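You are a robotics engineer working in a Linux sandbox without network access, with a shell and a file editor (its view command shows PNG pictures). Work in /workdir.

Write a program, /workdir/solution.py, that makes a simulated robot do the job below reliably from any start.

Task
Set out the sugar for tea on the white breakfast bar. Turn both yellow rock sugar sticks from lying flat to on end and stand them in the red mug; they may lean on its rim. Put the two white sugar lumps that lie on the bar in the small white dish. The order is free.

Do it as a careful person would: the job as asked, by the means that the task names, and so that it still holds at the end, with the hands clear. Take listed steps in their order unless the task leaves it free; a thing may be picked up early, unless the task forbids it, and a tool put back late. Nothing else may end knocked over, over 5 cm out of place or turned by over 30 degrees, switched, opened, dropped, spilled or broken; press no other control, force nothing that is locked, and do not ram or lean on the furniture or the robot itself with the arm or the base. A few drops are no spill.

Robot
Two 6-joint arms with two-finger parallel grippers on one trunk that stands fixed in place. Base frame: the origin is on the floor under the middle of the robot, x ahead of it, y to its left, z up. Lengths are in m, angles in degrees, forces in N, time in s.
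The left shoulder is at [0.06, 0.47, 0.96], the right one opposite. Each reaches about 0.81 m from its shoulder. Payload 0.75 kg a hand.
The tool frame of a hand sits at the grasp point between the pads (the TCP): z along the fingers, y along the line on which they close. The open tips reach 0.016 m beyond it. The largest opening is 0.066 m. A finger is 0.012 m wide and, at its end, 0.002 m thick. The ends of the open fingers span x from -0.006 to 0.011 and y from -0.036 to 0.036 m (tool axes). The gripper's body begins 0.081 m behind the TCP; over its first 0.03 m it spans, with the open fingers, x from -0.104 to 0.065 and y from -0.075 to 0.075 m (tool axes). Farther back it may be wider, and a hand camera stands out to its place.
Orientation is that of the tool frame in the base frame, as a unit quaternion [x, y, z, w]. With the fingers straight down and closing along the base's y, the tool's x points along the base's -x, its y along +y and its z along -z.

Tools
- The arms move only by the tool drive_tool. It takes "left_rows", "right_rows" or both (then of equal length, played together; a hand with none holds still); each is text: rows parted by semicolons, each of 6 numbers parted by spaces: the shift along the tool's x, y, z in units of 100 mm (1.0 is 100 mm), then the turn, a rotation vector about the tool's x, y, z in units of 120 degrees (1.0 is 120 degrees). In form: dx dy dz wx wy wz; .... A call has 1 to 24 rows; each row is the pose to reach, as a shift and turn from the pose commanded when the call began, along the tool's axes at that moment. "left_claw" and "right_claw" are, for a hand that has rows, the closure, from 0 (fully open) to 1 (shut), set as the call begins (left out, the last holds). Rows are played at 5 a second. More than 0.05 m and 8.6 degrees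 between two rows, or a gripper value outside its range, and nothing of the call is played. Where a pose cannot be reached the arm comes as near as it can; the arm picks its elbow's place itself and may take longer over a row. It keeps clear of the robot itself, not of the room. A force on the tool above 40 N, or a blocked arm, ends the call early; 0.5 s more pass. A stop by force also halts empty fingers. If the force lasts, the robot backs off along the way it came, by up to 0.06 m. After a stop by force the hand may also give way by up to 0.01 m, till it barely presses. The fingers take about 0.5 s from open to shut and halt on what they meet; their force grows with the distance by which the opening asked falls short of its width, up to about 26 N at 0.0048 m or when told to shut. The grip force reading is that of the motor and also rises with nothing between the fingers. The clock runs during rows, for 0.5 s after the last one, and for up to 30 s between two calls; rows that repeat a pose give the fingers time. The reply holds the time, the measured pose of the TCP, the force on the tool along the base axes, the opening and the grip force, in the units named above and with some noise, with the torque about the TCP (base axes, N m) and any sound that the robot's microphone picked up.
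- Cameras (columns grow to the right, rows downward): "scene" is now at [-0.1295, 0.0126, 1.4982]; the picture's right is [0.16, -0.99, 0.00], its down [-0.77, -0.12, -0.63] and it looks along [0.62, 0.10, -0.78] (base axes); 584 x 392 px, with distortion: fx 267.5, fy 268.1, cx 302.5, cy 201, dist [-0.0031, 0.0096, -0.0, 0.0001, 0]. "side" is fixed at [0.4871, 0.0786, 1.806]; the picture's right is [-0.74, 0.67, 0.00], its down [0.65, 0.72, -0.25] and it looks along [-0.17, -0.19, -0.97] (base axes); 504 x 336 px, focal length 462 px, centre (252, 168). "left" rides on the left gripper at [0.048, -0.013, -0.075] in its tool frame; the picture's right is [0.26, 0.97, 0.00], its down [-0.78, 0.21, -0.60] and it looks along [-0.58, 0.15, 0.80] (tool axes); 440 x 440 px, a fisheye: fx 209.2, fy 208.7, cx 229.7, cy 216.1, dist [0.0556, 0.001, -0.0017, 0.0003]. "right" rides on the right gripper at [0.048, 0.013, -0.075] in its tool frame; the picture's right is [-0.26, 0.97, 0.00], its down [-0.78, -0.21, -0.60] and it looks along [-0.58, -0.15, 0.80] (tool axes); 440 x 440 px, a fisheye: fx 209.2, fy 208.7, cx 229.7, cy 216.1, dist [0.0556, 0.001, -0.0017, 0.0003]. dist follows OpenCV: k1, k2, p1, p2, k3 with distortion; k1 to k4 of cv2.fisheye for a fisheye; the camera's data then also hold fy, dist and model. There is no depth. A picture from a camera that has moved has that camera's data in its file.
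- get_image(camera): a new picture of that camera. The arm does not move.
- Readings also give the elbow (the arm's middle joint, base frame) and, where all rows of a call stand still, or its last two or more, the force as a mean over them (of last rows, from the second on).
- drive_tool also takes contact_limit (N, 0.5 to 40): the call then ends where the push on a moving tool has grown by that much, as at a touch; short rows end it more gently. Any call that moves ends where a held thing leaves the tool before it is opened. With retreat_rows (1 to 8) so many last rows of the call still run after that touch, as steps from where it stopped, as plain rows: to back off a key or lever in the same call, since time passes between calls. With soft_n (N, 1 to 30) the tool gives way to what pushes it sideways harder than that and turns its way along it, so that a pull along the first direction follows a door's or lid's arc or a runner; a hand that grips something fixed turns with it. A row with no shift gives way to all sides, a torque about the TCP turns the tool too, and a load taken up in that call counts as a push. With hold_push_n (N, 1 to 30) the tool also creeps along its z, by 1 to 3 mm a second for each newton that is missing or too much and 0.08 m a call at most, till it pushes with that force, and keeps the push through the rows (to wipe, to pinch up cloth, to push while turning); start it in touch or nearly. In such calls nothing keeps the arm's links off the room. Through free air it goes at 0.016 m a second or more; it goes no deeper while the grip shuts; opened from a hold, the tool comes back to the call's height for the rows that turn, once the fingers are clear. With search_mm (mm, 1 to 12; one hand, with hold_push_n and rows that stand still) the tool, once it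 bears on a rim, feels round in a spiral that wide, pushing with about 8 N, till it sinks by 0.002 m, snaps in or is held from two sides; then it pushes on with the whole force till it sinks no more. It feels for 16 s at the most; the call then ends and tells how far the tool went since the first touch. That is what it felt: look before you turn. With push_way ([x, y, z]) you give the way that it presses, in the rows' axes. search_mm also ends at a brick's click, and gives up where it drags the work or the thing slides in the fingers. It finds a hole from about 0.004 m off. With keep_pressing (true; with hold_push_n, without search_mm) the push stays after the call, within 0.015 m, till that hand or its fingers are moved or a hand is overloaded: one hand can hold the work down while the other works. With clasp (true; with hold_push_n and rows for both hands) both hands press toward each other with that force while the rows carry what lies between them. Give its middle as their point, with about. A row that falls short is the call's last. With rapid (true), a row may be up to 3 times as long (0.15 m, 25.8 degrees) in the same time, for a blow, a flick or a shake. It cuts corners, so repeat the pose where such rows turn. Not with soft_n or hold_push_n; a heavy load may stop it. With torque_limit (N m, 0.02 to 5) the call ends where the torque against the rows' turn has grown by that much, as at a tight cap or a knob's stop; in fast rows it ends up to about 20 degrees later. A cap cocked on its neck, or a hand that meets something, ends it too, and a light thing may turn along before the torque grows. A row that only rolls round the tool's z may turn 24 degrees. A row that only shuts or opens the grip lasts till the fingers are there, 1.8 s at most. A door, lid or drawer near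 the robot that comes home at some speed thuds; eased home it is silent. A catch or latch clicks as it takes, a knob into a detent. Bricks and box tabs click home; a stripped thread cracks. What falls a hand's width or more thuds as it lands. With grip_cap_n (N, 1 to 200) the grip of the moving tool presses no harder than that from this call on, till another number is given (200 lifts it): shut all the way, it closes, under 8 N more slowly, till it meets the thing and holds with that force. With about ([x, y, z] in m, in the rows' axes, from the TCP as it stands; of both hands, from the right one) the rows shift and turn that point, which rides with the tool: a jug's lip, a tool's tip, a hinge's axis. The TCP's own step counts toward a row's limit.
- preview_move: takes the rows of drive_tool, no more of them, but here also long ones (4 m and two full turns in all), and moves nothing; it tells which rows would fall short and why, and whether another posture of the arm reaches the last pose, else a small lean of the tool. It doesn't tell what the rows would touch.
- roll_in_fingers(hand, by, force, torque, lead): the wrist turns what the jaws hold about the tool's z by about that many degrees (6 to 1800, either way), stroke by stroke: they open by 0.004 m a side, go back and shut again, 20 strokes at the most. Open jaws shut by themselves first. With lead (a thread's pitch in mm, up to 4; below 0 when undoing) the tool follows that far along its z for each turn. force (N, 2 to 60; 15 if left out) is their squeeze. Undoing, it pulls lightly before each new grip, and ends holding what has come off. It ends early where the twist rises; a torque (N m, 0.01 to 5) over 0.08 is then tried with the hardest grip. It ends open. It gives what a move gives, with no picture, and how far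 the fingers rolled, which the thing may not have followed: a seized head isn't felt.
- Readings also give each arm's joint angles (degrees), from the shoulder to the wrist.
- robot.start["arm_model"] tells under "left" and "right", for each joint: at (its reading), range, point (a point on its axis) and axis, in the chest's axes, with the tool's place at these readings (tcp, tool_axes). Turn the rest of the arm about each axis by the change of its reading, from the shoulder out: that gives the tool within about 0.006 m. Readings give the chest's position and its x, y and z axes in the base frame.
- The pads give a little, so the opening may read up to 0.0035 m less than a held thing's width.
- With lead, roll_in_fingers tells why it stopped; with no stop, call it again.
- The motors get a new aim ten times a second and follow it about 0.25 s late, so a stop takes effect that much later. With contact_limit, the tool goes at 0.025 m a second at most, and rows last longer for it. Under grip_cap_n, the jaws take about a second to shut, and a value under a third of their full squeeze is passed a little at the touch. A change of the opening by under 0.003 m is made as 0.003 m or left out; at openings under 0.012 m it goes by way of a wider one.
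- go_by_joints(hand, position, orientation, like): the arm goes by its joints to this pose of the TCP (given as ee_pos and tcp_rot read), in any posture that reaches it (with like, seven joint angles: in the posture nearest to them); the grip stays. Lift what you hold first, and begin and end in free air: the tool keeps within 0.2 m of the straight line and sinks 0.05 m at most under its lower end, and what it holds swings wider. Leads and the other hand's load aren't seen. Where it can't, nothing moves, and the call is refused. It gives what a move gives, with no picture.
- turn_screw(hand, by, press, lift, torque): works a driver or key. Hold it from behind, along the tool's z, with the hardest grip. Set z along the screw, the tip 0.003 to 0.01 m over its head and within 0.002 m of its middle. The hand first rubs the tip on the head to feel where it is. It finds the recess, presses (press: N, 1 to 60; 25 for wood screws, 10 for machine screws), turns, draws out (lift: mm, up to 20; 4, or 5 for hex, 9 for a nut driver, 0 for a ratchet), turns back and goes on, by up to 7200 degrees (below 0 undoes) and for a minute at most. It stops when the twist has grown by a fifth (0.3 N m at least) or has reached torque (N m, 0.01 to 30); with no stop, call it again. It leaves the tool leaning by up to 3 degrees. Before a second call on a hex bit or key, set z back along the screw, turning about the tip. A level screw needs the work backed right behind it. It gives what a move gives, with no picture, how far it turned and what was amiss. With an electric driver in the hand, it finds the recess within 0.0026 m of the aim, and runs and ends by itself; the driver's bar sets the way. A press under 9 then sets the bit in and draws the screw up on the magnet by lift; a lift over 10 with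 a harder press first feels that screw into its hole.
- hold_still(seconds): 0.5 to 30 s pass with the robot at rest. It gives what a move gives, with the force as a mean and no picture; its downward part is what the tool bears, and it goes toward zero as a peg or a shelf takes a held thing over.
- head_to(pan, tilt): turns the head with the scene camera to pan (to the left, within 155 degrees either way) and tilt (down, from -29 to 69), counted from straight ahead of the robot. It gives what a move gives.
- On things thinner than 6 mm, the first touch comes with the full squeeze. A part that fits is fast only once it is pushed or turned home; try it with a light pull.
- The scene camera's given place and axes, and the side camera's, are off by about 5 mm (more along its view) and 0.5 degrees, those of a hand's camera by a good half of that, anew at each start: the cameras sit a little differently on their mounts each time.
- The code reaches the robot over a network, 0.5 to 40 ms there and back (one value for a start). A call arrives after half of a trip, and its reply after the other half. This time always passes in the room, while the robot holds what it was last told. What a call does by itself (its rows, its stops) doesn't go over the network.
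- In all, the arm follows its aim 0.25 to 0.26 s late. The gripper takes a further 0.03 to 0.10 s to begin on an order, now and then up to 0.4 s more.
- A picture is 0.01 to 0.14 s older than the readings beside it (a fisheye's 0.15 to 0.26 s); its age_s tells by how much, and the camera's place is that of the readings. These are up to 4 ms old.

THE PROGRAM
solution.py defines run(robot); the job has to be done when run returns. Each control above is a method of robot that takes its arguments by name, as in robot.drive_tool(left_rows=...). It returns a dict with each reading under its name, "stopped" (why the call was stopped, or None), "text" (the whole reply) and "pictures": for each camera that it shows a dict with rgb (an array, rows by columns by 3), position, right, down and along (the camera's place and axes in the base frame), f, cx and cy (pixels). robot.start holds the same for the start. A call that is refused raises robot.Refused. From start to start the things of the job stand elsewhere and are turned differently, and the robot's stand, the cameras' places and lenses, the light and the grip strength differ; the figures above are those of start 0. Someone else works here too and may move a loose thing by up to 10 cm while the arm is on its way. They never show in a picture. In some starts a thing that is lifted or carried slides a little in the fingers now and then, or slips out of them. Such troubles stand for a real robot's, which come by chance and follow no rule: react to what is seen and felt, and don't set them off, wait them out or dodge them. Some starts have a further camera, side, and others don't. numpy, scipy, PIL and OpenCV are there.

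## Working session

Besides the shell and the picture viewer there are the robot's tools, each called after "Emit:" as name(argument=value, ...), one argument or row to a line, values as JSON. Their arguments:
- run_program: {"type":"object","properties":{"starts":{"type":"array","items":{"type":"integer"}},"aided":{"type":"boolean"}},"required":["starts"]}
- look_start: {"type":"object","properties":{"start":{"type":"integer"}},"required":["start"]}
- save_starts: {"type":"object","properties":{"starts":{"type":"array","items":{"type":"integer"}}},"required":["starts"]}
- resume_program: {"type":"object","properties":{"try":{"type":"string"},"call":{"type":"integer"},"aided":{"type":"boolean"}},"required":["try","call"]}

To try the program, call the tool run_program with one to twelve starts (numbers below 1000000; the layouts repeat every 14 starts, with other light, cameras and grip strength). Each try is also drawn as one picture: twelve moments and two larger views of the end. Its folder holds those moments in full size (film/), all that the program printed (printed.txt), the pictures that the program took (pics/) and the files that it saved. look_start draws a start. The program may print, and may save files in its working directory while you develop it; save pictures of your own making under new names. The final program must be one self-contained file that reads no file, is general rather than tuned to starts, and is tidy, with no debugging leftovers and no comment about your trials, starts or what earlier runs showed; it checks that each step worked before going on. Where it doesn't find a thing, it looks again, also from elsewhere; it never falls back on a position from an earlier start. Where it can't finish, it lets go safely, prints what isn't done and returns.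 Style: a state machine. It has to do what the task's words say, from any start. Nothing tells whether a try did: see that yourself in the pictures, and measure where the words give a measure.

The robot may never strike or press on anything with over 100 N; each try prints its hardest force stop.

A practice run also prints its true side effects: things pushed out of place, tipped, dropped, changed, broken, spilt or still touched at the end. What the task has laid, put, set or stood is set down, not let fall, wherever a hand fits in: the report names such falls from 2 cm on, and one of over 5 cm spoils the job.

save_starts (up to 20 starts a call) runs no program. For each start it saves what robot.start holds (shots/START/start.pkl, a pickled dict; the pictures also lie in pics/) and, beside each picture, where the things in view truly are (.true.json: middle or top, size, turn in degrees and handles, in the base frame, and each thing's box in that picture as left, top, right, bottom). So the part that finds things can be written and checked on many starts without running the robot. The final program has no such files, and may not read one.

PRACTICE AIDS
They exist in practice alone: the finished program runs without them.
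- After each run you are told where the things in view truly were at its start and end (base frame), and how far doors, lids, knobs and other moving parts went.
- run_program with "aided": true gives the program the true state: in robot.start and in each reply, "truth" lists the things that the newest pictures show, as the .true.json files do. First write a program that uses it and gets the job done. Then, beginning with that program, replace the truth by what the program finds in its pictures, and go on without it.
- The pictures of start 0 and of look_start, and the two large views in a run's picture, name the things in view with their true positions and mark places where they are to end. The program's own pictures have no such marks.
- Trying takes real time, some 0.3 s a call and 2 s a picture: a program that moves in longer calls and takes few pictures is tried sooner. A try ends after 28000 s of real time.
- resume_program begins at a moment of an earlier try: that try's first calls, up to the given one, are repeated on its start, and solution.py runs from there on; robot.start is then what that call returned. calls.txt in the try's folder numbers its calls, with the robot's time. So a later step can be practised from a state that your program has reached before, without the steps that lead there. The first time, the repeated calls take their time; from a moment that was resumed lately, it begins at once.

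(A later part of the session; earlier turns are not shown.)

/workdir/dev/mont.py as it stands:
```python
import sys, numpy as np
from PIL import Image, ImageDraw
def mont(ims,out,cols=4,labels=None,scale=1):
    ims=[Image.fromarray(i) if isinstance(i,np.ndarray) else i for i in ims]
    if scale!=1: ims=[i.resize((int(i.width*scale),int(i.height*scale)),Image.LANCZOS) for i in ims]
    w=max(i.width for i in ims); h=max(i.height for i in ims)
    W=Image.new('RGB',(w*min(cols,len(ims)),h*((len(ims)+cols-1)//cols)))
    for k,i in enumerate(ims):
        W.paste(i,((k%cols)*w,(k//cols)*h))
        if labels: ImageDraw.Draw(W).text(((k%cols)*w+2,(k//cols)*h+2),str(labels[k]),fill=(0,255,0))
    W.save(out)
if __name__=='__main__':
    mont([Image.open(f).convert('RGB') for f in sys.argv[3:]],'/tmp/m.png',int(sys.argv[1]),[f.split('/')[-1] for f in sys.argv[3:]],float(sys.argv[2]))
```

```bash
cd /workdir && cat src/e_plan.py
```

```text
# ---------------------------------------------------------------- planning

FINGER_BALLS = [  # place along the finger, radius, places across it
    (0.014, 0.002, (0.0, 0.0035, 0.007)), (0.009, 0.003, (-0.001, 0.007)), (0.002, 0.0045, (-0.003, 0.007)),
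    (-0.008, 0.007, (-0.005, 0.006)), (-0.02, 0.010, (-0.007, 0.005)), (-0.035, 0.014, (-0.01, 0.006)),
    (-0.055, 0.016, (-0.016, 0.015)), (-0.07, 0.016, (-0.016, 0.015))]
BODY_BALLS = np.array(
    [(x, y, -0.09, 0.023) for x in (-0.01, 0.01) for y in (-0.062, -0.031, 0, 0.031, 0.062)]
    + [(0.053, 0, -0.087, 0.024), (-0.05, 0, -0.11, 0.028), (-0.095, 0, -0.123, 0.044)]
    + [(0, 0, z, 0.046) for z in (-0.13, -0.17, -0.21, -0.25)])
FINGERTIPS = np.array([PAD_X, 0, TIP_Z])

# Pieces in their own axes: the origin is the sugar's middle, x runs along a stick to its handle.
SUGAR_BOX = {"lump": box_corners(*np.outer([LUMP_SIDE, LUMP_SIDE, LUMP_HEIGHT], [-0.5, 0.5])),
             "stick": box_corners(*np.outer([SUGAR_LENGTH, SUGAR_SIDE, SUGAR_SIDE], [-0.5, 0.5]))}
STICK_LINE = np.outer([-SUGAR_LENGTH / 2, SUGAR_LENGTH / 2, HANDLE_END], [1, 0, 0])
SUGAR_RADIUS = 0.0105
PIECE_BALLS = {"lump": np.array([(0, 0, 0, SUGAR_RADIUS)]),
               "stick": np.array([(x, 0, 0, SUGAR_RADIUS) for x in np.linspace(-0.023, 0.023, 6)]
                                 + [(x, 0, 0, WOOD_RADIUS) for x in np.linspace(0.037, HANDLE_END, 9)])}

WALLS = {"mug": np.array([[MUG_INNER + 0.002, 0], [MUG_INNER + 0.002, MUG_HEIGHT - 0.002]]),
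         "dish": np.array([[DISH_FLAT + 0.002, 0.002], [DISH_RIM - 0.001, DISH_HEIGHT - 0.002]])}
EXTENT, FAR = {"mug": 0.08, "dish": 0.05, "lump": 0.011, "stick": 0.08}, 0.04

TIP_GAP, HOVER, LIFT = 0.0015, 0.03, 0.04
RELAY_COST = 7.0


class NoWay(Exception):
    """No free path or posture was found."""


@dataclass
class Hold:
    """A piece in the hand: its own axes in those of the tool, and the width that the jaws hold."""
    piece: Thing
    pos: np.ndarray
    axes: np.ndarray
    width: float

    def points(self, shape):
        return carried(self.pos, self.axes, shape)

    def balls(self):
        balls = PIECE_BALLS[self.piece.kind]
        return np.c_[self.points(balls[:, :3]), balls[:, 3]]


@dataclass
class Stroke:
    """A straight way down to grasp or to let go, and the way out again."""
    cost: float
    pos: np.ndarray
    axes: np.ndarray
    entry: np.ndarray
    exit: np.ndarray
    opening: float
    hold: Hold
    final: bool = True
    frame: tuple = None


def hand_balls(opening, hold=None):
    fingers = [(x, side * (opening / 2 + radius), z, radius)
               for side in (-1, 1) for z, radius, across in FINGER_BALLS for x in across]
    return np.concatenate([fingers, BODY_BALLS] + ([hold.balls()] if hold else []))


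def shortfall(value, wanted):
    return np.maximum(1 - value / wanted, 0) ** 2


def cheapest(costs, extra, batch=60):
    """Near the least of costs + extra(indices), and its index; `extra` is worked out as far as needed."""
    order = np.argsort(costs)[:np.isfinite(costs).sum()]
    best = np.inf, None
    for first in range(0, len(order), batch):
        part = order[first:first + batch]
        if costs[part[0]] >= best[0] - 0.3:
            break
        totals = costs[part] + extra(part)
        if totals.min() < best[0]:
            best = totals.min(), part[totals.argmin()]
    return best


def grips(kind, any_end):
    """Ways to take a piece: cost, turn and skew of the hand, tilt, place along it, width, opening."""
    if kind == "lump":
        turn, skew, tilt, spare = grid(np.arange(4) * 90, [0, -12, 12], np.arange(-20, 51, 10), [0.02, 0.012])
        cost = (tilt / 30) ** 2 + (skew / 12) ** 2 + 0.3 * (spare < 0.02)
        station, width = 0 * spare, 0 * spare + LUMP_SIDE
    else:
        turn, skew, tilt, station, spare = grid(
            [0, 180] if any_end else [0], [0, -5, 5, -10, 10], np.arange(-40, 41 if any_end else 11, 5),
            [0.0, 0.05, 0.075] if any_end else [0.068, 0.08, 0.093], [0.022, 0.013])
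        width = np.where(station > 0, 2 * WOOD_RADIUS, SUGAR_SIDE)
        ideal = (0, 0.05) if any_end else (-22, 0.068)
        cost = (((tilt - ideal[0]) / 22) ** 2 + (skew / 7) ** 2 + 10 * np.abs(station - ideal[1])
                + 0.3 * (spare < 0.02))
    return cost, turn * DEG, skew * DEG, tilt * DEG, station, width, width + spare


def grip_pose(kind, turn, tilt, station):
    """The tool in the piece's axes, with the fingertips just off the bar."""
    axes = tool_axes(turn, tilt)
    height = MIDDLE_HEIGHT[kind] + 0.001 * (kind == "lump")
    depth = (height - TIP_GAP - np.ptp(TIP_X) / 2 * np.abs(np.sin(tilt))) / np.cos(tilt)
    pad = np.stack([station, 0 * station, 0 * station + height - MIDDLE_HEIGHT[kind]], -1)
    return pad - apply(axes, FINGERTIPS) + axes[..., 2] * depth[..., None], axes


class Planner:
    """Chooses grasps, set-downs, viewpoints and paths for one arm, all by least cost."""

    def __init__(self, world, arm):
        self.world, self.arm, self.chain = world, arm, arm.chain
        self.low, self.high = self.chain.limits[:, 0] + 3 * DEG, self.chain.limits[:, 1] - 3 * DEG
        self.low[2:5] = self.chain.crook + 13 * DEG, -120 * DEG, 12 * DEG
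        self.high[3] = 120 * DEG

    def strain(self, q):
        """Zero where the joints have room; infinite at full stretch, at a stop, with the wrist
        straight, or where the gripper would meet the forearm."""
        read = q - self.world.joint_error(self.arm.hand, q)
        room = np.minimum(read - self.low, self.high - read)
        cost = (shortfall(room, np.array([5, 6, 22, 25, 18, 5]) * DEG) * [2, 3, 4, 2, 2, 2]).sum(-1)
        off_forearm = 0.096 + 0.095 * np.sin(q[..., 4]) * np.cos(q[..., 5]) + 0.077 * np.cos(q[..., 4])
        return np.where((room > 0).all(-1) & (off_forearm > 0), cost + 2 * shortfall(off_forearm, 0.015), np.inf)

    def azimuth(self, point):
        return bearing(point[:2] - self.chain.shoulder[:2])

    def facing(self, point):
        """An easy posture that points the hand toward a place."""
        azimuth = self.azimuth(point)
        reach = np.clip(norm(point[:2] - self.chain.shoulder[:2]), 0.35, 0.58)
        pos = at_height(self.chain.shoulder[:2] + unit(azimuth) * reach, self.world.bar_z + 0.13)
        return self.chain.joints(pos, tool_axes(azimuth, 25 * DEG))

    def distance_to(self, thing, points):
        world = self.world
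        if thing.kind == "stick":
            end, neck, tip = world.stick_points(thing)
            inset = (neck - end) * 0.12
            return np.minimum(segment_distance(points, end + inset, neck - inset) - SUGAR_RADIUS,
                              segment_distance(points, neck, tip) - WOOD_RADIUS)
        if thing.kind == "lump":
            return norm(points - world.middle(thing)) - SUGAR_RADIUS
        off = points - world.foot(thing)
        section = np.stack([norm(off[:, :2]), off[:, 2]], -1)
        gap = segment_distance(section, *WALLS[thing.kind]) - 0.002
        if thing is world.mug:
            aside = np.abs(wrap(HANDLE_WAYS[:, None] - world.handle_ways())).min(1) - 5 * DEG
            aside = np.interp(bearing(off), HANDLE_WAYS, np.maximum(aside, 0), period=2 * np.pi)
            turned = at_height(section[:, :1] * unit(aside), off[:, 2])
            gap = np.min([gap] + [norm(turned - [out, 0, up]) - 0.008 for out, up in MUG_HANDLE], 0)
        return gap

    def distance(self, points, radii):
        """From each set of balls to the nearest thing, up to FAR."""
        gaps, radii = np.full(points.shape[:-1], FAR), np.broadcast_to(radii, points.shape[:-1])
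        for thing in self.world.placed() + self.world.placed(place="home"):
            close = norm(points - self.world.middle(thing)) - radii < EXTENT[thing.kind] + FAR
            gaps[close] = np.minimum(gaps[close], self.distance_to(thing, points[close]) - radii[close])
        return gaps.min(-1)

    def clearance(self, q, opening, hold=None):
        """For each posture, how far arm, hand and load stay from the things and from the bar."""
        balls = hand_balls(opening, hold)
        elbow, wrist, pos, axes = self.chain.frames(q)
        forearm = wrist[..., None, :] + (elbow - wrist)[..., None, :] * np.array([[0.2], [0.4], [0.6]])
        points = np.concatenate([carried(pos, axes, balls[:, :3]), forearm], -2)
        radii = np.r_[balls[:, 3], [0.045] * 3]
        return self.distance(points, radii), (points[..., 2] - radii).min(-1) - self.world.bar_z

    def crowding(self, q, opening, hold=None, wanted=0.012):
        """Cost of coming near things or bar along each line of postures."""
        things, bar = (gap.min(-1) for gap in self.clearance(q, opening, hold))
        return np.where((things > 0) & (bar > -0.004), 8 * shortfall(things, wanted), np.inf)

    def lines(self, pos, axes, shift, count):
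        """Postures from each pose along a straight shift."""
        way = np.asarray(shift)[..., None, :] * np.linspace(0, 1, count)[:, None]
        return self.chain.joints(pos[..., None, :] + way, axes[..., None, :, :])

    def put_in_vessel(self, hold):
        """The best set-down in mug or dish; the first piece goes to the far side, out of the way."""
        world, kind = self.world, hold.piece.kind
        foot = world.foot(world.vessel(hold.piece))
        swing = np.array([0, -15, 15, -30, 30, -50, 50, -70, 70, -90, 90])
        spots = np.r_[circle(np.zeros(3), 0.0145 if kind == "stick" else 0.013, 12), [np.zeros(3)]]
        if kind == "stick":
            spots = np.r_[spots, circle(np.zeros(3), 0.018, 12)]
            swing, lean, spot, drop = grid(swing, [0, 5, -5, 9, 15, 22], np.arange(len(spots)), [0.0015])
            tilt = np.pi / 2 - np.arctan2(-hold.axes[2, 0], -hold.axes[0, 0]) - lean * DEG
            cost, rise, floor = (lean / 9) ** 2, MUG_HEIGHT - MUG_FLOOR + 0.018, MUG_FLOOR
            anchor, opening, wanted = hold.points(STICK_LINE)[0], hold.width + 0.014, 0.009
        else:
            swing, tilt, spot, drop = grid(swing, np.r_[-10:30:10, 30:71:5] * DEG, np.arange(len(spots)),
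                                           [0.0015, 0.006, 0.011, 0.017, 0.026])
            level = (tool_axes(0, tilt) @ hold.axes)[:, 2, 2]
            cost = 3 * (1 - level) + tilt ** 2 + (drop / 0.006) ** 2
            rise, floor = DISH_HEIGHT + 0.008, DISH_FLOOR
            anchor, opening, wanted = hold.pos, hold.width + 0.009, 0.006
        azimuth = self.azimuth(foot)
        axes = tool_axes(azimuth + swing * DEG, tilt)
        pos = foot + apply(rot(2, azimuth), spots[spot]) - apply(axes, anchor)
        pos[:, 2] += foot[2] + floor + drop - carried(pos, axes, hold.points(SUGAR_BOX[kind]))[..., 2].min(1)
        if not world.placed(kind, "home"):
            cost = cost + 3 * (1 - spots[spot, 0] / norm(spots[0])).clip(0, 1)
        entry = UP * (rise - drop[:, None])
        exits = -axes[..., 2] * 0.045 if kind == "stick" else entry
        load = self.distance(carried(pos, axes, hold.balls()[:, :3]), hold.balls()[:, 3])
        cost = (cost + (swing / 70) ** 2 + 4 * shortfall(load, wanted)
                + self.strain(self.lines(pos, axes, entry, 2)).max(1))

        def crowding(i):
            down = self.lines(pos[i], axes[i], entry[i], 7 if kind == "stick" else 3)
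            out = self.lines(pos[i], axes[i], exits[i], 3)
            return np.where(np.isfinite(self.strain(down).max(1) + self.strain(out).max(1)), np.maximum(
                self.crowding(down, hold.width, hold, wanted), self.crowding(out, opening, None, wanted)), np.inf)

        cost, k = cheapest(cost, crowding)
        return k is not None and Stroke(cost, pos[k], axes[k], entry[k], exits[k], opening, hold)

    def hold_for(self, piece, turn, tilt, station, width):
        pos, axes = grip_pose(piece.kind, turn * (piece.kind == "stick"), tilt, station)
        return Hold(piece, -pos @ axes, axes.T, width)

    def ease(self, piece, places, yaws):
        """For a piece lying at each place and yaw, the cost of taking it home in one go."""
        cost, turn, skew, tilt, station, width, _ = grips(piece.kind, False)
        best = np.full(len(places), np.inf)
        for k in np.flatnonzero((skew == 0) & (station == station.min()))[::2]:
            put = self.put_in_vessel(self.hold_for(piece, turn[k], tilt[k], station[k], width[k]))
            if put:
                pos, axes = grip_pose(piece.kind, turn[k], tilt[k], station[k])
                q = self.lines(places + apply(rot(2, yaws), pos), rot(2, yaws) @ axes, UP * LIFT, 2)
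                best = np.minimum(best, cost[k] + put.cost + self.strain(q).max(1))
        return best

    def put_on_bar(self, hold, places, yaws, onward):
        """The best of these places to lay the piece flat, given the cost of going on from each."""
        axes = rot(2, yaws) @ hold.axes.T
        pos = places + UP * 0.001 - apply(axes, hold.pos)
        down, opening = self.lines(pos, axes, UP * LIFT, 3), hold.width + 0.016
        cost, k = cheapest(onward + self.strain(down).max(1), lambda i: self.crowding(down[i], opening, hold, 0.03))
        return k is not None and Stroke(cost + RELAY_COST, pos[k], axes[k], UP * LIFT, UP * LIFT, opening, hold, False)

    def pick(self, piece, sequel, any_end=False):
        """The best grasp, counting the cost of the set-down that `sequel` finds for it."""
        cost, turn, skew, tilt, station, width, opening = grips(piece.kind, any_end)
        pos, axes = grip_pose(piece.kind, turn + skew, tilt, station)
        middle, frame = self.world.frame(piece)
        pos, axes = middle + apply(frame, pos), frame @ axes
        down = self.lines(pos, axes, UP * LIFT, 4)
        holds = [self.hold_for(piece, *grip) for grip in zip(turn, tilt, station, width)]
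        cost = cost + self.strain(down).max(1) + 0.1 * np.nan_to_num(down[:, 0, 5]) ** 2
        for gap in np.unique(opening):
            fit = np.flatnonzero((opening == gap) & np.isfinite(cost))
            cost[fit] += self.crowding(down[fit], gap, None, 0.009)
        known = {}

        def later(part):
            key = holds[part[0]].pos.round(4).tobytes()
            if key not in known:
                put = sequel(holds[part[0]])
                known[key] = put.cost if put else np.inf
            return known[key]

        piece.place = "hand"
        cost, k = cheapest(cost, later, batch=1)
        piece.place = "bar"
        return k is not None and Stroke(cost, pos[k], axes[k], UP * HOVER, UP * LIFT, opening[k], holds[k],
                                        not any_end, self.world.frame(piece))

    def follow_piece(self, grasp):
        """The same grasp at the piece's newest place, or False if it is not free there."""
        old, new = grasp.frame, self.world.frame(grasp.hold.piece)
        turn = new[1] @ old[1].T
        grasp = replace(grasp, pos=new[0] + turn @ (grasp.pos - old[0]), axes=turn @ grasp.axes, frame=new)
        down = self.lines(grasp.pos, grasp.axes, grasp.exit, 4)
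        return np.isfinite(self.strain(down).max() + self.crowding(down, grasp.opening)) and grasp

    def visible(self, pos, axes, points, balls):
        """Which points the hand's camera sees from each pose, past its fingers, load and the mug."""
        lens, sight = self.arm.mount[0], self.arm.mount[1][:, 2]
        camera = pos + apply(axes, lens)
        rays = points - camera[:, None]
        local = rays @ axes / norm(rays)[..., None]
        blocks = balls[balls[:, 2] > -0.06]
        reach = norm(blocks[:, :3] - lens)
        covered = local @ (blocks[:, :3] - lens).T / reach > np.cos((blocks[:, 3] + 0.003) / reach)
        seen = (local @ sight > np.cos(53 * DEG)) & ~covered.any(-1)
        for share in np.linspace(0.1, 0.7, 7) if self.world.mug.place == "bar" else []:
            off = points - rays * share - self.world.foot(self.world.mug)
            seen &= (norm(off[..., :2]) > MUG_OUTER + 0.005) | (off[..., 2] > MUG_HEIGHT)
        return seen

    def best_view(self, pos, axes, cost, points, opening, hold=None, height=0.0):
        """Of these poses, the posture that best shows the points and keeps off things and bar."""
        q = self.chain.joints(pos, axes)
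        cost = cost + self.strain(q) + 12 * (1 - self.visible(pos, axes, points, hand_balls(opening, hold)).mean(1))

        def danger(part):
            things, bar = self.clearance(q[part], opening, hold)
            low = 10 * shortfall(bar, height) if height else 0
            return np.where((things > 0.008) & (bar > 0.015), 5 * shortfall(things, FAR) + low, np.inf)

        k = cheapest(np.nan_to_num(cost, nan=np.inf, posinf=np.inf), danger)[1]
        if k is None:
            raise NoWay("no viewpoint")
        return q[k]

    def vantage(self, points, near, hold=None, tried=()):
        """A posture close to `near`, and away from camera places tried, with a wide view of the points."""
        world, middle = self.world, points.mean(0)
        opening = hold.width if hold else MAX_OPENING
        swing, nod, ahead, aside, reach = grid(
            np.array([0, -20, 20, -45, 45, -75, 75]) * DEG, np.array([0, -15, 15, -30, 30, -45, 45]) * DEG,
            [0.05, -0.2], [0, -0.4, 0.4], [0.13, 0.155, 0.18, 0.22, 0.27, 0.33])
        axes = rot(2, swing) @ self.chain.pose(near)[1] @ rot(1, -nod)
        aim = apply(axes, np.stack([ahead, aside, np.ones_like(ahead)], -1))
        camera = middle - aim / norm(aim)[:, None] * reach[:, None]
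        pos = camera - apply(axes, self.arm.mount[0])
        slant = norm(aim[:, :2]) / np.maximum(-aim[:, 2], 0.01)
        others = np.array([world.foot(t) + UP * LEVELS[t.kind] for t in world.placed()]).reshape(-1, 3)
        company = self.visible(pos, axes, others, hand_balls(opening, hold)) & (norm(others - middle) < 0.25)
        cost = 1.5 * slant ** 2 + 8 * reach + norm(self.chain.joints(pos, axes) - near) / (50 * DEG)
        cost += sum(8 * shortfall(norm(camera - earlier), 0.16) for earlier in tried) - 0.3 * company.sum(1)
        if hold:
            load = pos + apply(axes, hold.pos)
            cost += 8 * shortfall(world.margin_on_bar(load), 0.05) + 40 * load[:, 2]
        return self.best_view(pos, axes, cost, points, opening, hold, 0 if hold else 0.11)

    def close_view(self, grasp, points):
        """A posture just over a grasp, turned like it, that shows the points."""
        back, up = grid([0, 0.015, 0.03, 0.05, 0.07, -0.02], [HOVER, 0.045, 0.06])
        level = at_height(unit(bearing(grasp.axes[:, 0])), 0.0)
        pos = grasp.pos + back[:, None] * level + up[:, None] * UP
        return self.best_view(pos, np.tile(grasp.axes, (len(pos), 1, 1)), 20 * np.abs(back) + 30 * up,
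                              points, grasp.opening)

    def route(self, goal, opening, hold=None):
        """A free path to a posture. A load stays low and over the bar; an empty hand goes far only high up."""
        start, t = self.arm.posture, np.linspace(0, 1, 41)[:, None]
        share = t * t * (3 - 2 * t)
        plain = start + (goal - start) * share
        pos, axes = self.chain.pose(plain)
        anchor = apply(axes, hold.pos if hold else FINGERTIPS)
        curved = pos + anchor
        straight = curved[0] + (curved[-1] - curved[0]) * share
        inward = at_height(-unit(self.azimuth(straight[20])), 0.0)
        bend, lift, pull, dodge = (a[:, None, None] for a in grid(
            [0, 1], [0, 0.02, 0.045, 0.08, 0.13], [0, 0.05, 0.11, -0.05], [0, -0.06, 0.06]))
        bump = np.sin(np.minimum(4 * np.minimum(t, 1 - t), 1) * np.pi / 2)
        ways = (straight + bend * (curved - straight) + bump * lift * UP
                + np.sin(np.pi * share) * (pull * inward + dodge * np.cross(UP, inward)))
        paths = self.chain.joints(ways - anchor, axes, plain)
        inner = self.strain(paths[:, 3:-3])
        cost = (inner.mean(1) + 12 * norm(np.diff(ways, axis=1)).sum(1)
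                + np.where(np.abs(np.diff(paths, axis=1)).max((1, 2)) < 20 * DEG, 0, np.inf))
        if hold:
            cost += 10 * shortfall(self.world.margin_on_bar(ways), 0.05).mean(1) + 15 * lift.ravel()
        ends = np.minimum(*self.clearance(plain[[0, -1]], opening, hold))
        allowed = np.minimum(ends + 0.25 * norm(ways[..., None, :] - curved[[0, -1]]), 0.025).min(-1)

        def danger(part):
            things, bar = self.clearance(paths[part], opening, hold)
            lack = np.maximum(allowed[part] - np.minimum(things, bar), 0).max(1)
            touch = (np.minimum(things, bar) < np.minimum(ends.min() - 0.002, 0.006)).any(1)
            low = 0 if hold else 25 * norm(curved[-1, :2] - curved[0, :2]) * shortfall(bar, 0.11).mean(1)
            return np.where(touch, np.inf, (lack / 0.004) ** 2 + low)

        k = cheapest(cost, danger, batch=15)[1]
        if k is None:
            raise NoWay("no free path")
        return paths[k]
```

```bash
cd /workdir && cat src/f_job.py
```

```text
# ---------------------------------------------------------------- the job

PARK, HEAD = np.array([0.25, 0.5, 1.15]), {"pan": 0, "tilt": 45}
GRIP_FORCE = {"lump": 15, "stick": 200}
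MAX_FAILURES, MAX_SEARCHES, MAX_STEPS = 7, 3, 220


class Job:
    """The state machine: each state is a method that returns the next one.

    survey -> (search) -> choose -> inspect -> grasp -> carry -> set_down -> confirm -> survey,
    until choose finds nothing left to do. A halted move or a dead end leads to recover.
    """

    def __init__(self, robot):
        start = robot.start
        self.robot = robot
        self.world = World({hand: Chain(start["arm_model"][hand], start["chest position"]) for hand in HANDS})
        self.planners = [Planner(self.world, Arm(robot, self.world, hand)) for hand in HANDS]
        self.planner = self.piece = self.stroke = self.hold = None
        self.searches, self.calibrated = 0, set()

    @property
    def arm(self):
        return self.planner.arm

    def run(self):
        self.robot.head_to(**HEAD)
        state = self.survey
        for _ in range(MAX_STEPS):
            try:
                state = state()
            except (Halted, NoWay, self.robot.Refused) as trouble:
                print(f"{state.__name__}: {trouble}")
                state = self.recover
            if state is None:
                break
        self.finish()

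    # ------------------------------------------------------------ looking and moving

    def take_view(self, head=False):
        view = View(self.robot.get_image(camera="scene")["pictures"]["scene"]) if head else self.arm.picture()
        self.world.set_camera(view, self.world.x)
        return view

    def observe(self, view):
        if self.hold:
            corners = self.hold.points(SUGAR_BOX[self.piece.kind] * [1.1, 1.3, 1.3])
            view.held = view.silhouette(carried(*self.arm.pose, corners), 2)
        return self.world.observe(view)

    def travel(self, goal, opening=MAX_OPENING, rest=2):
        opening = self.hold.width if self.hold else opening
        path = self.planner.route(goal, max(opening, self.arm.opening), self.hold)
        self.arm.follow(path, EASY if self.hold else BRISK, None if self.hold else opening, rest)

    def glide(self, pos, axes, pace, opening=None, rest=2):
        """Move the tool along a straight line."""
        (start, turned), share = self.arm.pose, np.linspace(0, 1, 12)[:, None]
        turns = Rotation.from_rotvec(turn_between(turned, axes) * share).as_matrix() @ turned
        path = self.arm.chain.joints(start + (pos - start) * share, turns, self.arm.posture)
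        if np.isnan(path).any():
            raise NoWay("out of reach")
        self.arm.follow(path, pace, opening, rest)

    def descend(self, stroke, opening=None):
        """Go to the top of a stroke and slowly down to its end."""
        self.travel(self.arm.chain.joints(stroke.pos + stroke.entry, stroke.axes), stroke.opening, rest=0)
        self.glide(stroke.pos, stroke.axes, SLOW, opening)
        return self.arm.settle(stroke.pos, stroke.axes)

    def park(self, planner):
        """Take an empty hand off the bar and out of the head camera's view."""
        arm = planner.arm
        goal = arm.chain.joints(PARK * [1, np.sign(arm.chain.shoulder[1]), 1], tool_axes(0, 20 * DEG))
        goal[5] = np.clip(arm.posture[5], -70 * DEG, 70 * DEG)
        if norm(arm.pose[0] - arm.chain.pose(goal)[0]) > 0.04:
            arm.follow(planner.route(goal, arm.opening), BRISK, rest=0)

    # ------------------------------------------------------------ planning

    def plan_relay(self, planner, piece):
        """A function that finds, for a hold, where to lay the piece so that one more move takes it home."""
        world = self.world
        x, y, yaws = grid(np.arange(0.28, 0.7, 0.04), np.arange(-0.4, 0.41, 0.04),
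                          np.arange(0, 360, 30 if piece.kind == "lump" else 20) * DEG)
        places = at_height(np.stack([x, y], -1), world.bar_z + MIDDLE_HEIGHT[piece.kind])
        room = world.margin_on_bar(carried(places, rot(2, yaws), PIECE_BALLS[piece.kind][:, :3])).min(1)
        places, yaws = places[room > 0.04], yaws[room > 0.04]
        onward = np.min([other.ease(piece, places, yaws) for other in self.planners], 0)
        return lambda hold: planner.put_on_bar(hold, places, yaws, onward + 6 * norm(places - world.foot(piece)))

    def plan_grasp(self, piece, planners):
        """The best planner and grasp for a piece: straight home if that is easy, else by way of the bar."""
        options = [(planner, planner.pick(piece, planner.put_in_vessel)) for planner in planners]
        if not any(grasp and grasp.cost < RELAY_COST + 3 for _, grasp in options):
            options += [(planner, planner.pick(piece, self.plan_relay(planner, piece), True)) for planner in planners]
        return min((option for option in options if option[1]), key=lambda option: option[1].cost, default=None)

    def replan_grasp(self):
        option = self.plan_grasp(self.piece, [self.planner])
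        if option is None:
            raise NoWay(f"no grasp for the {self.piece.kind}")
        self.stroke = option[1]

    def replan_put(self):
        final = self.stroke.final
        put = final and self.world.vessel(self.piece).place == "bar" and self.planner.put_in_vessel(self.hold)
        self.stroke = put or self.plan_relay(self.planner, self.piece)(self.hold)
        if not self.stroke:
            raise NoWay(f"no place for the {self.piece.kind}")

    # ------------------------------------------------------------ states

    def survey(self):
        """With both hands out of the way, map the bar from the head."""
        world = self.world
        for planner in self.planners:
            self.park(planner)
        view = self.take_view(head=True)
        if world.outline is None:
            world.outline = find_bar(view, WORK_CENTRE, WORK_HALF + 0.1, world.bar_z)
        seen, _ = self.observe(view)
        for thing in world.placed():
            if thing not in seen and world.in_view(view, thing):
                thing.place = "lost"
        return self.search if world.placed(place="lost") and self.searches < MAX_SEARCHES else self.choose

    def search(self):
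        """Look for what is missing with the hand cameras, beginning where it was last."""
        world = self.world
        self.searches += 1
        spots = np.stack(grid(np.arange(0.36, 0.7, 0.16), np.arange(-0.32, 0.33, 0.16)), -1)
        spots = list(spots[world.margin_on_bar(spots) > 0])
        while spots and world.placed(place="lost"):
            spots.sort(key=lambda spot: norm(spot - world.xy(world.placed(place="lost")[0])))
            spot = at_height(spots.pop(0), world.bar_z)
            self.planner = min(self.planners, key=lambda planner: norm(planner.chain.shoulder - spot))
            for planner in self.planners:
                if planner is not self.planner:
                    self.park(planner)
            self.travel(self.planner.vantage(circle(spot, 0.08), self.planner.facing(spot)))
            self.observe(self.take_view())
        return self.survey if world.placed(place="lost") else self.choose

    def choose(self):
        """Take the easiest piece next; lumps go first, while nothing stands in the mug."""
        world, options = self.world, []
        for piece in sorted(world.pieces, key=lambda piece: piece.failures):
            if piece.place == world.vessel(piece).place == "bar" and piece.failures < MAX_FAILURES:
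                option = self.plan_grasp(piece, self.planners)
                if option:
                    options.append((option[1].cost + 2 * piece.failures + 8 * (piece.kind == "stick"), piece, *option))
                    if options[-1][0] < 5 + 8 * (piece.kind == "stick") * (not world.placed("lump")):
                        break
        if not options:
            return None
        _, self.piece, planner, self.stroke = min(options, key=lambda option: option[0])
        for other in self.planners:
            if other is not planner:
                self.park(other)
        self.planner = planner
        return self.inspect

    def inspect(self):
        """See the piece from above; an arm's first turn also takes in the vessel, to learn its errors."""
        world, planner = self.world, self.planner
        near, tried = planner.chain.joints(self.stroke.pos, self.stroke.axes), []
        if planner not in self.calibrated:
            vessel = world.vessel(self.piece)
            self.travel(planner.vantage(world.marks(vessel), planner.facing(world.foot(vessel))))
            view = self.take_view()
            self.observe(view)
            self.calibrated.add(planner)
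            tried.append(view.pos)
        for _ in range(2):
            self.travel(planner.vantage(world.marks(self.piece), near, tried=tried))
            view = self.take_view()
            if self.piece in self.observe(view)[0]:
                return self.grasp
            tried.append(view.pos)
        self.piece.place = "lost"
        raise NoWay(f"the {self.piece.kind} is not where it was")

    def grasp(self):
        """Take a last look from close by, go down, shut the jaws, lift, and check the load."""
        world, piece = self.world, self.piece
        self.replan_grasp()
        self.travel(self.planner.close_view(self.stroke, world.marks(piece)), self.stroke.opening)
        view = self.take_view()
        seen, moved = self.observe(view)
        if piece in moved or (piece not in seen and world.in_view(view, piece)):
            piece.failures += 1
            return self.inspect if piece.failures < MAX_FAILURES else self.survey
        self.stroke = self.planner.follow_piece(self.stroke)
        if moved or not self.stroke:
            self.replan_grasp()
        grasp = self.stroke
        self.descend(grasp)
        self.hold, piece.place = grasp.hold, "hand"
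        self.arm.grip(0, rows=5, grip_cap_n=GRIP_FORCE[piece.kind])
        self.take_view()
        self.glide(grasp.pos + grasp.exit, grasp.axes, EASY)
        self.check_hold([self.take_view()])
        return self.carry

    def check_hold(self, views):
        if self.arm.opening < self.hold.width - 0.006:
            self.let_go()
            raise Halted(f"the {self.piece.kind} is not in the hand")

    def let_go(self):
        self.hold, self.piece.place = None, "lost"

    def carry(self):
        """Bring the piece to where the hand's camera sees the vessel, and plan the set-down on that."""
        world, vessel, tried = self.world, self.world.vessel(self.piece), []
        self.replan_put()
        while self.stroke.final:
            near = self.planner.chain.joints(self.stroke.pos + self.stroke.entry, self.stroke.axes)
            self.travel(self.planner.vantage(world.marks(vessel), near, self.hold, tried))
            views = [self.take_view(), self.take_view(head=True)]
            self.check_hold(views)
            (seen, moved), (_, moved_too) = (self.observe(view) for view in views)
            tried.append(views[0].pos)
            sure = vessel in seen and vessel not in moved + moved_too
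            self.stroke.final = sure or len(tried) < 4
            self.replan_put()
            if sure:
                break
        return self.set_down

    def set_down(self):
        """Lower the piece till it all but touches, open the jaws a little and draw back."""
        world, piece, put = self.world, self.piece, self.stroke
        self.descend(put)
        self.check_hold([self.take_view()])
        pos, axes = self.arm.pose
        self.arm.grip(put.opening, rows=5)
        self.hold = None
        if not put.final:
            world.put(piece, pos + axes @ put.hold.pos, bearing(axes @ put.hold.axes[:, 0]), 0.004)
        elif piece.kind == "stick":
            end = carried(pos, axes, put.hold.points(STICK_LINE))[0] - world.foot(world.mug)
            piece.place, piece.rest = "home", at_height(end, MUG_FLOOR) + np.outer([0, SUGAR_LENGTH, STICK_LENGTH], UP)
        else:
            middle = pos + axes @ put.hold.pos - world.foot(world.dish)
            piece.place, piece.rest = "home", at_height(middle, DISH_FLOOR + LUMP_HEIGHT / 2)
        self.glide(put.pos + put.exit, put.axes, EASY)
        return self.confirm if put.final else self.survey

    def confirm(self):
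        world, vessel = self.world, self.world.vessel(self.piece)
        first = self.take_view()
        self.observe(first)
        self.travel(self.planner.vantage(world.marks(vessel), self.arm.posture, tried=[first.pos]))
        self.observe(self.take_view())
        return self.survey

    def recover(self):
        if self.piece:
            self.piece.failures += 1
        if self.hold:
            self.check_hold([self.take_view()])
            return self.carry
        return self.survey

    def finish(self):
        for planner in self.planners:
            self.park(planner)
        left = [piece for piece in self.world.pieces if piece.place != "home"]
        for piece in left:
            print(f"Not done: a {piece.kind} is not in the {self.world.vessel(piece).kind}.")
        if not left:
            print("Done: both sticks stand in the mug and both lumps lie in the dish.")


def run(robot):
    Job(robot).run()
```

```bash
cd /workdir && cat runs/011_start2/printed.txt | cut -c1-260; ls runs/011_start2/pics | tr '\n' ' '
```

```text
[1 t=1] survey  
     4 look head LOLOlLOsLO step [ 0.1 -0.  -0.1] [('lump', [389.0, 113.0]), ('stick', [477.0, -195.0])]
[4 t=9] search  
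     7 look left LOLOllss step [-5.6 -3.2  2. ] [('lump', [526.0, -142.0]), ('stick', [417.0, -114.0])]
     10 look right LOLO---s step [-1.8  5.4  0.6] 
     13 look left LOLOl--- step [-0.  -0.1  0.5] 
     15 look left LOd---s step [-0.   1.   0.7] [('dish', [581.0, 46.0])]
     18 look right m--ls- step [ 1.  -1.3 -1.7] [('mug', [615.0, -147.0])]
[18 t=54] choose right 
     plan 2 ('left', 1.1, True) 1.0s
[19 t=61] inspect left 2
     21 look left -d-?-- step [-0.   0.7  1.2] 
     23 look left --l--- step [-0.4 -0.7 -0.2] 
[23 t=70] grasp left 2
     plan 2 ('left', 1.1, True) 0.5s
     25 look left --l--- step [-0.1  0.2 -1.6] 
     28 descend cost 1.1 final True tilt 10 left [ 0.1 -0.3 -0.2] q [47, 23, 88, 2, 59, -13]
[32 t=83] carry left 2
     35 look left -dHA--- step [0.3 0.9 0.8] 
     35 look head --HA-s? step [-0.3  0.1  0.1] 
[35 t=87] set_down left 2
     38 descend cost 1.0 final True tilt 40 left [-0.2 -0.5  0.1] q [39, 46, 55, 0, 39, 0]
[41 t=98] confirm left 2
     42 look left -?HO--- step [ 0. -0. -0.] 
     44 look left -dHO?s- step [ 1.2  0.4 -0.5] 
[44 t=101] survey left 2
     46 look head --HO-s? step [-0.  0.  0.] 
[46 t=106] search left 2
     48 look right --HO-ss step [0.5 0.6 0.3] [('stick', [416.0, -113.0])]
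[48 t=111] choose right 2
     plan 3 ('right', 7.7, True) 1.2s
     plan 4 ('right', 2.7, True) 0.5s
     plan 5 ('right', 0.8, True) 0.7s
[48 t=111] inspect right 3
     50 look right -dHO--- step [ 2.6 -3.   1.6] 
     53 look right m-HOl?s step [ 0.2  0.2 -4.1] 
[53 t=125] grasp right 3
     plan 3 ('right', 7.3, True) 1.1s
     56 look right --HOls- step [-0.6  0.3  0.1] 
     60 descend cost 7.3 final True tilt 10 left [-0.4  0.6 -0.7] q [34, 42, 56, 4, 73, -24]
[64 t=145] carry right 3
     67 look right -dHOHA-- step [ 1.2 -0.5  2.2] 
     67 look head --HOHAs? step [-0.   0.1  0.2] 
[67 t=148] set_down right 3
     71 descend cost 7.1 final True tilt 50 left [ 0.3  0.3 -0. ] q [45, 51, 49, 0, 30, 0]
[74 t=160] confirm right 3
     75 look right --HOHO-- step [-0.   0.1 -0.2] 
     77 look right -dHOHO-- step [0.7 0.8 0.5] 
[77 t=163] survey right 3
     79 look head --HOHOss step [ 0.  -0.  -0.1] [('stick', [418.0, -113.0])]
[79 t=168] choose right 3
     plan 4 ('right', 2.9, True) 0.5s
[79 t=168] inspect right 4
     81 look right mdHOHOss step [0.1 0.3 0.7] 
[81 t=174] grasp right 4
     plan 4 ('right', 3.0, True) 0.4s
     83 look right --HOHOs- step [-0.   0.1 -0.5] 
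     86 descend cost 3.0 final True tilt 5 left [0.  0.3 1. ] q [39, 45, 49, 3, 82, -43]
[90 t=187] carry right 4
     94 look right --HOHOHA- step [ 0.  -0.3  0.5] 
     94 look head --HOHOHAs step [-0.   0.2 -0.1] 
     97 look right -dHOHOHA- step [ 0.7 -0.4  1.5] 
     97 look head --HOHOHAs step [-0.2 -0.1  0.2] [('stick', [420.0, -109.0])]
     100 look right --HOHOHA- step [-0.3  0.3 -0.4] 
     100 look head --HOHOHAs step [ 0. -0. -0.] 
     103 look right --HOHOHA- step [-0.  0. -0.] 
     103 look head --HOHOHAs step [ 0. -0. -0.] [('stick', [419.0, -109.0])]
[103 t=211] set_down right 4
     107 descend cost 7.6 final False tilt 5 left [-0.4  0.   0.3] q [37, 21, 90, 3, 73, -144]
[110 t=233] survey right 4
     112 look head --HOHOs? step [-0.   0.   0.1] 
[112 t=238] search right 4
     114 look right --HOHOss step [0.4 0.4 0.1] [('stick', [420.0, -110.0])]
[114 t=244] choose right 4
     plan 4 ('right', 1.0, True) 0.8s
[114 t=244] inspect right 4
     117 look right -dHOHOs- step [ 0.5 -0.1 -1.5] 
[117 t=253] grasp right 4
     plan 4 ('right', 1.0, True) 0.7s
     119 look right --HOHOs- step [-0.1  0.5  0.1] 
     122 descend cost 1.0 final True tilt 25 left [ 0.6 -0.2 -0.8] q [46, 11, 109, -25, 45, -118]
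[126 t=267] carry right 4
     130 look right m-HOHOHA- step [ 0.5 -0.4  1.5] 
     130 look head --HOHOHA? step [0.  0.  0.1] 
[130 t=277] set_down right 4
     133 descend cost 0.5 final True tilt 65 left [-1.   0.4  0.2] q [20, 35, 70, 69, 38, -83]
[136 t=294] confirm right 4
     137 look right --HOHOHO- step [-0.2  0.2  0.1] 
     139 look right mdHOHOHO- step [0.  0.3 0.2] [('dish', [584.0, 45.0])]
[139 t=297] survey right 4
     141 look head --HOHOHOs step [0.  0.3 0.1] 
[141 t=303] choose right 4
     plan 5 ('right', 0.8, True) 1.6s
[141 t=303] inspect right 5
     144 look right -dHOHOHOs step [-0.  -1.2 -0.5] 
[144 t=312] grasp right 5
     plan 5 ('right', 0.8, True) 0.7s
     146 look right --HOHOHOs step [-0.1  0.4 -0. ] 
     149 descend cost 0.8 final True tilt 25 left [ 0.1 -0.3 -0.8] q [63, 24, 90, -27, 64, -90]
   !! call 152 drive_tool STOPPED stopped in row 6 (right hand): the held thing left the tool; the commanded pose is now the measured one | time: 325.6 / left_ee_pos: [0.2452, 0.5074, 1.151] / left_tcp_rot: [-0.069, 0.982, -0.002, 0.175] / left_contact_force: 
grasp: stopped in row 6 (right hand): the held thing left the tool; the commanded pose is now the measured one
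[153 t=326] recover right 5
[154 t=326] carry right 5
     158 look right m-HOHOHOHA step [0.5 0.1 0.7] 
     158 look head --HOHOHOHA step [0.  0.  0.1] 
[158 t=336] set_down right 5
     161 descend cost 0.5 final True tilt 65 left [-0.1 -0.8 -0. ] q [19, 30, 80, 74, 38, -90]
[164 t=353] confirm right 5
     165 look right --HOHOHOHO step [-0.2  0.2  0. ] 
     167 look right mdHOHOHOHO step [-0.2 -0.   0.7] [('dish', [582.0, 44.0])]
[167 t=356] survey right 5
     169 look head --HOHOHOHO step [0. 0. 0.] 
[169 t=361] choose right 5
Done: both sticks stand in the mug and both lumps lie in the dish.
rest [[0.01, -0.009, 0.012], [-0.009, -0.009, 0.012], [[0.012, 0.007, 0.006], [0.012, 0.007, 0.144]], [[-0.013, -0.008, 0.006], [-0.013, -0.008, 0.144]]] t 360.9
000_left.json 000_left.png 000_right.json 000_right.png 000_scene.json 000_scene.png 000_side.json 000_side.png 005_scene.json 005_scene.png 009_left.json 009_left.png 014_right.json 014_right.png 018_left.json 018_left.png 021_left.json 021_left.png 025_right.json 025_right.png 030_left.json 030_left.png 032_left.json 032_left.png 035_left.json 035_left.png 041_left.json 041_left.png 043_left.json 043_left.png 046_left.json 046_left.png 047_scene.json 047_scene.png 052_left.json 052_left.png 055_left.json 055_left.png 058_left.json 058_left.png 061_scene.json 061_scene.png 063_right.json 063_right.png 066_right.json 066_right.png 070_right.json 070_right.png 074_right.json 074_right.png 081_right.json 081_right.png 083_right.json 083_right.png 086_right.json 086_right.png 087_scene.json 087_scene.png 093_right.json 093_right.png 096_right.json 096_right.png 098_right.json 098_right.png 101_scene.json 101_scene.png 103_right.json 103_right.png 106_right.json 106_right.png 111_right.json 111_right.png 113_right.json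 113_right.png 117_right.json 117_right.png 118_scene.json 118_scene.png 120_right.json 120_right.png 121_scene.json 121_scene.png 123_right.json 123_right.png 124_scene.json 124_scene.png 126_right.json 126_right.png 127_scene.json 127_scene.png 133_right.json 133_right.png 138_scene.json 138_scene.png 140_right.json 140_right.png 144_right.json 144_right.png 146_right.json 146_right.png 151_right.json 151_right.png 154_right.json 154_right.png 157_right.json 157_right.png 158_scene.json 158_scene.png 162_right.json 162_right.png 166_right.json 166_right.png 168_right.json 168_right.png 170_scene.json 170_scene.png 173_right.json 173_right.png 175_right.json 175_right.png 181_right.json 181_right.png 184_right.json 184_right.png 187_right.json 187_right.png 188_scene.json 188_scene.png 192_right.json 192_right.png 195_right.json 195_right.png 198_right.json 198_right.png 200_scene.json 200_scene.png 
```

```bash
cd /workdir && cat runs/011_start5/printed.txt | cut -c1-260; ls runs/011_start5/pics | tr '\n' ' '
```

```text
[1 t=1] survey  
     4 look head mdllss step [ 3.3 -0.4 -3.2] [('mug', [459.0, -309.0]), ('dish', [562.0, -88.0]), ('lump', [345.0, -102.0]), ('lump', [357.0, -31.0]), ('stick', [273.0, -190.0]), ('stick', [433.0, -211.0])]
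[4 t=6] choose  
     plan 2 ('right', 0.6, True) 1.1s
[4 t=6] inspect right 2
     6 look right -d---- step [-2.3  0.7  8.1] 
     8 look right -dllss step [3.1 4.  0.3] 
[8 t=18] grasp right 2
     plan 2 ('right', 0.6, True) 0.4s
     10 look right --l--s step [-1.   0.5 -1.5] 
     13 descend cost 0.6 final True tilt 10 left [ 0.1 -0.4 -0. ] q [52, 21, 91, -1, 59, 7]
[17 t=32] carry right 2
     20 look right -dHA--- step [ 0.1 -0.1 -0.1] 
     20 look head mdHAlss step [-0.2  0.2  1.1] 
[20 t=36] set_down right 2
     23 descend cost 0.6 final True tilt 30 left [ 0.4 -0.5  0.1] q [36, 46, 50, 0, 54, 0]
[26 t=47] confirm right 2
     27 look right -?HO--- step [ 0.2 -0.2  0. ] 
     29 look right -dHO--- step [ 0.8 -0.4 -0.4] 
[29 t=50] survey right 2
     31 look head mdHOlss step [ 0.6 -0.3  0.7] 
[31 t=55] choose right 2
     plan 3 ('right', 1.7, True) 1.7s
[31 t=55] inspect right 3
     33 look right -dHOl-- step [-0.2  0.8 -0.1] 
[33 t=62] grasp right 3
     plan 3 ('right', 1.7, True) 0.6s
     35 look right --HOl-- step [-0.5  0.3  1. ] 
     41 descend cost 1.7 final True tilt 10 left [ 0.7 -0.1  1.8] q [53, 34, 69, 6, 69, -34]
[45 t=77] carry right 3
     48 look right -dHOHA-- step [ 0.3 -0.8 -1.3] 
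     48 look head mdHOHAss step [ 0.3 -0.3  0.3] 
[48 t=82] set_down right 3
     51 descend cost 1.5 final True tilt 30 left [ 0.7 -0.6 -0.4] q [36, 39, 62, 0, 49, 0]
[54 t=92] confirm right 3
     55 look right -?HOHO-- step [ 0.1 -0.1 -0. ] 
     57 look right -dHOHO-- step [ 2.9  0.8 -1.6] 
[57 t=95] survey right 3
     59 look head mdHOHOss step [-0.1 -0.8  0.8] 
[59 t=100] choose right 3
     plan 4 ('right', 0.8, True) 0.4s
[59 t=100] inspect right 4
     61 look right --HOHOss step [-1.3 -0.9 -2.5] 
[61 t=105] grasp right 4
     plan 4 ('right', 0.8, True) 0.3s
     63 look right --HOHOs- step [-0.7 -0.5 -0.8] 
     66 descend cost 0.8 final True tilt 25 left [ 0.2 -0.4 -0.9] q [27, -8, 133, 31, 48, 95]
[70 t=116] carry right 4
   !! call 71 drive_tool STOPPED stopped in row 9 (right hand): the held thing left the tool; the commanded pose is now the measured one | time: 119.3 / left_ee_pos: [0.2491, 0.5, 1.1476] / left_tcp_rot: [-0.11, 0.978, -0.02, 0.174] / left_contact_force: [0.9,
carry: stopped in row 9 (right hand): the held thing left the tool; the commanded pose is now the measured one
[72 t=120] recover right 4
[73 t=120] carry right 4
     76 look right m-HOHOHA- step [ 2.5  1.6 -0.3] 
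     76 look head mdHOHOHAs step [0.4 0.7 0.2] 
[76 t=124] set_down right 4
     82 descend cost 0.5 final True tilt 65 left [-0.   0.2 -0.2] q [4, 1, 123, 89, 43, -113]
[85 t=140] confirm right 4
     86 look right --HOHOHO- step [-0.2  0.7  2.1] 
     88 look right mdHOHOHOs step [ 1.  -0.6 -3.2] [('dish', [405.0, -161.0])]
[88 t=145] survey right 4
     90 look head mdHOHOHOs step [0.8 0.2 0.5] [('dish', [576.0, -87.0])]
[90 t=149] choose right 4
     plan 5 ('right', 0.8, True) 0.5s
[90 t=149] inspect right 5
     92 look right -dHOHOHOs step [-0.8 -0.6  3.7] 
[92 t=155] grasp right 5
     plan 5 ('right', 0.8, True) 0.4s
     94 look right --HOHOHOs step [-0.2  0.3 -0.5] 
     96 descend cost 0.8 final True tilt 25 left [ 0.2  0.  -1.1] q [52, 13, 106, -29, 55, -96]
[100 t=165] carry right 5
     104 look right m-HOHOHOHA step [ 0.8 -0.  -1.8] 
     104 look head mdHOHOHOHA step [0.5 0.5 0.4] 
[104 t=173] set_down right 5
     107 descend cost 0.5 final True tilt 65 left [ 0.4 -0.7 -0.8] q [2, -4, 128, 88, 45, -114]
[110 t=186] confirm right 5
     111 look right --HOHOHOHO step [-0.   0.3  1.4] 
     113 look right mdHOHOHOHO step [ 0.3 -0.6 -0.4] 
[113 t=190] survey right 5
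     115 look head mdHOHOHOHO step [ 0.3 -0.   1. ] 
[115 t=194] choose right 5
Done: both sticks stand in the mug and both lumps lie in the dish.
rest [[0.011, 0.007, 0.012], [-0.01, -0.008, 0.012], [[0.013, 0.007, 0.006], [0.013, 0.007, 0.144]], [[-0.013, -0.005, 0.006], [-0.013, -0.005, 0.144]]] t 194.0
000_left.json 000_left.png 000_right.json 000_right.png 000_scene.json 000_scene.png 000_side.json 000_side.png 005_scene.json 005_scene.png 008_right.json 008_right.png 010_right.json 010_right.png 013_right.json 013_right.png 019_right.json 019_right.png 021_right.json 021_right.png 024_right.json 024_right.png 025_scene.json 025_scene.png 030_right.json 030_right.png 034_right.json 034_right.png 036_right.json 036_right.png 039_scene.json 039_scene.png 042_right.json 042_right.png 044_right.json 044_right.png 054_right.json 054_right.png 057_right.json 057_right.png 059_right.json 059_right.png 060_scene.json 060_scene.png 065_right.json 065_right.png 069_right.json 069_right.png 071_right.json 071_right.png 074_scene.json 074_scene.png 076_right.json 076_right.png 079_right.json 079_right.png 085_right.json 085_right.png 087_right.json 087_right.png 090_right.json 090_right.png 093_right.json 093_right.png 094_scene.json 094_scene.png 102_right.json 102_right.png 106_right.json 106_right.png 108_right.json 108_right.png 111_scene.json 111_scene.png 113_right.json 113_right.png 116_right.json 116_right.png 120_right.json 120_right.png 122_right.json 122_right.png 126_right.json 126_right.png 127_scene.json 127_scene.png 132_right.json 132_right.png 135_right.json 135_right.png 137_right.json 137_right.png 140_scene.json 140_scene.png 
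```

```bash
cd /workdir && python3 dev/mont.py 4 0.9 runs/011_start5/pics/{085,087,090,093}_right.png runs/011_start5/pics/{120,122,126,132}_right.png runs/011_start2/pics/{181,184,187,192}_right.png && cp /tmp/m.png /tmp/m1.png; cat runs/011_start5/calls.txt | sed -n 60,80p | cut -c1-200
```

```text
60 105.2 s drive_tool
61 105.2 s get_image
62 107.9 s drive_tool
63 107.9 s get_image
64 109.6 s drive_tool
65 111.9 s drive_tool
66 112.8 s drive_tool
67 114.6 s drive_tool
68 114.6 s get_image
69 116.4 s drive_tool
70 116.4 s get_image
71 119.3 s drive_tool
72 120.0 s go_by_joints
73 120.0 s get_image
74 123.5 s drive_tool
75 123.5 s get_image
76 123.6 s get_image
77 129.0 s drive_tool
78 133.3 s drive_tool
79 134.2 s drive_tool
80 135.2 s drive_tool
```

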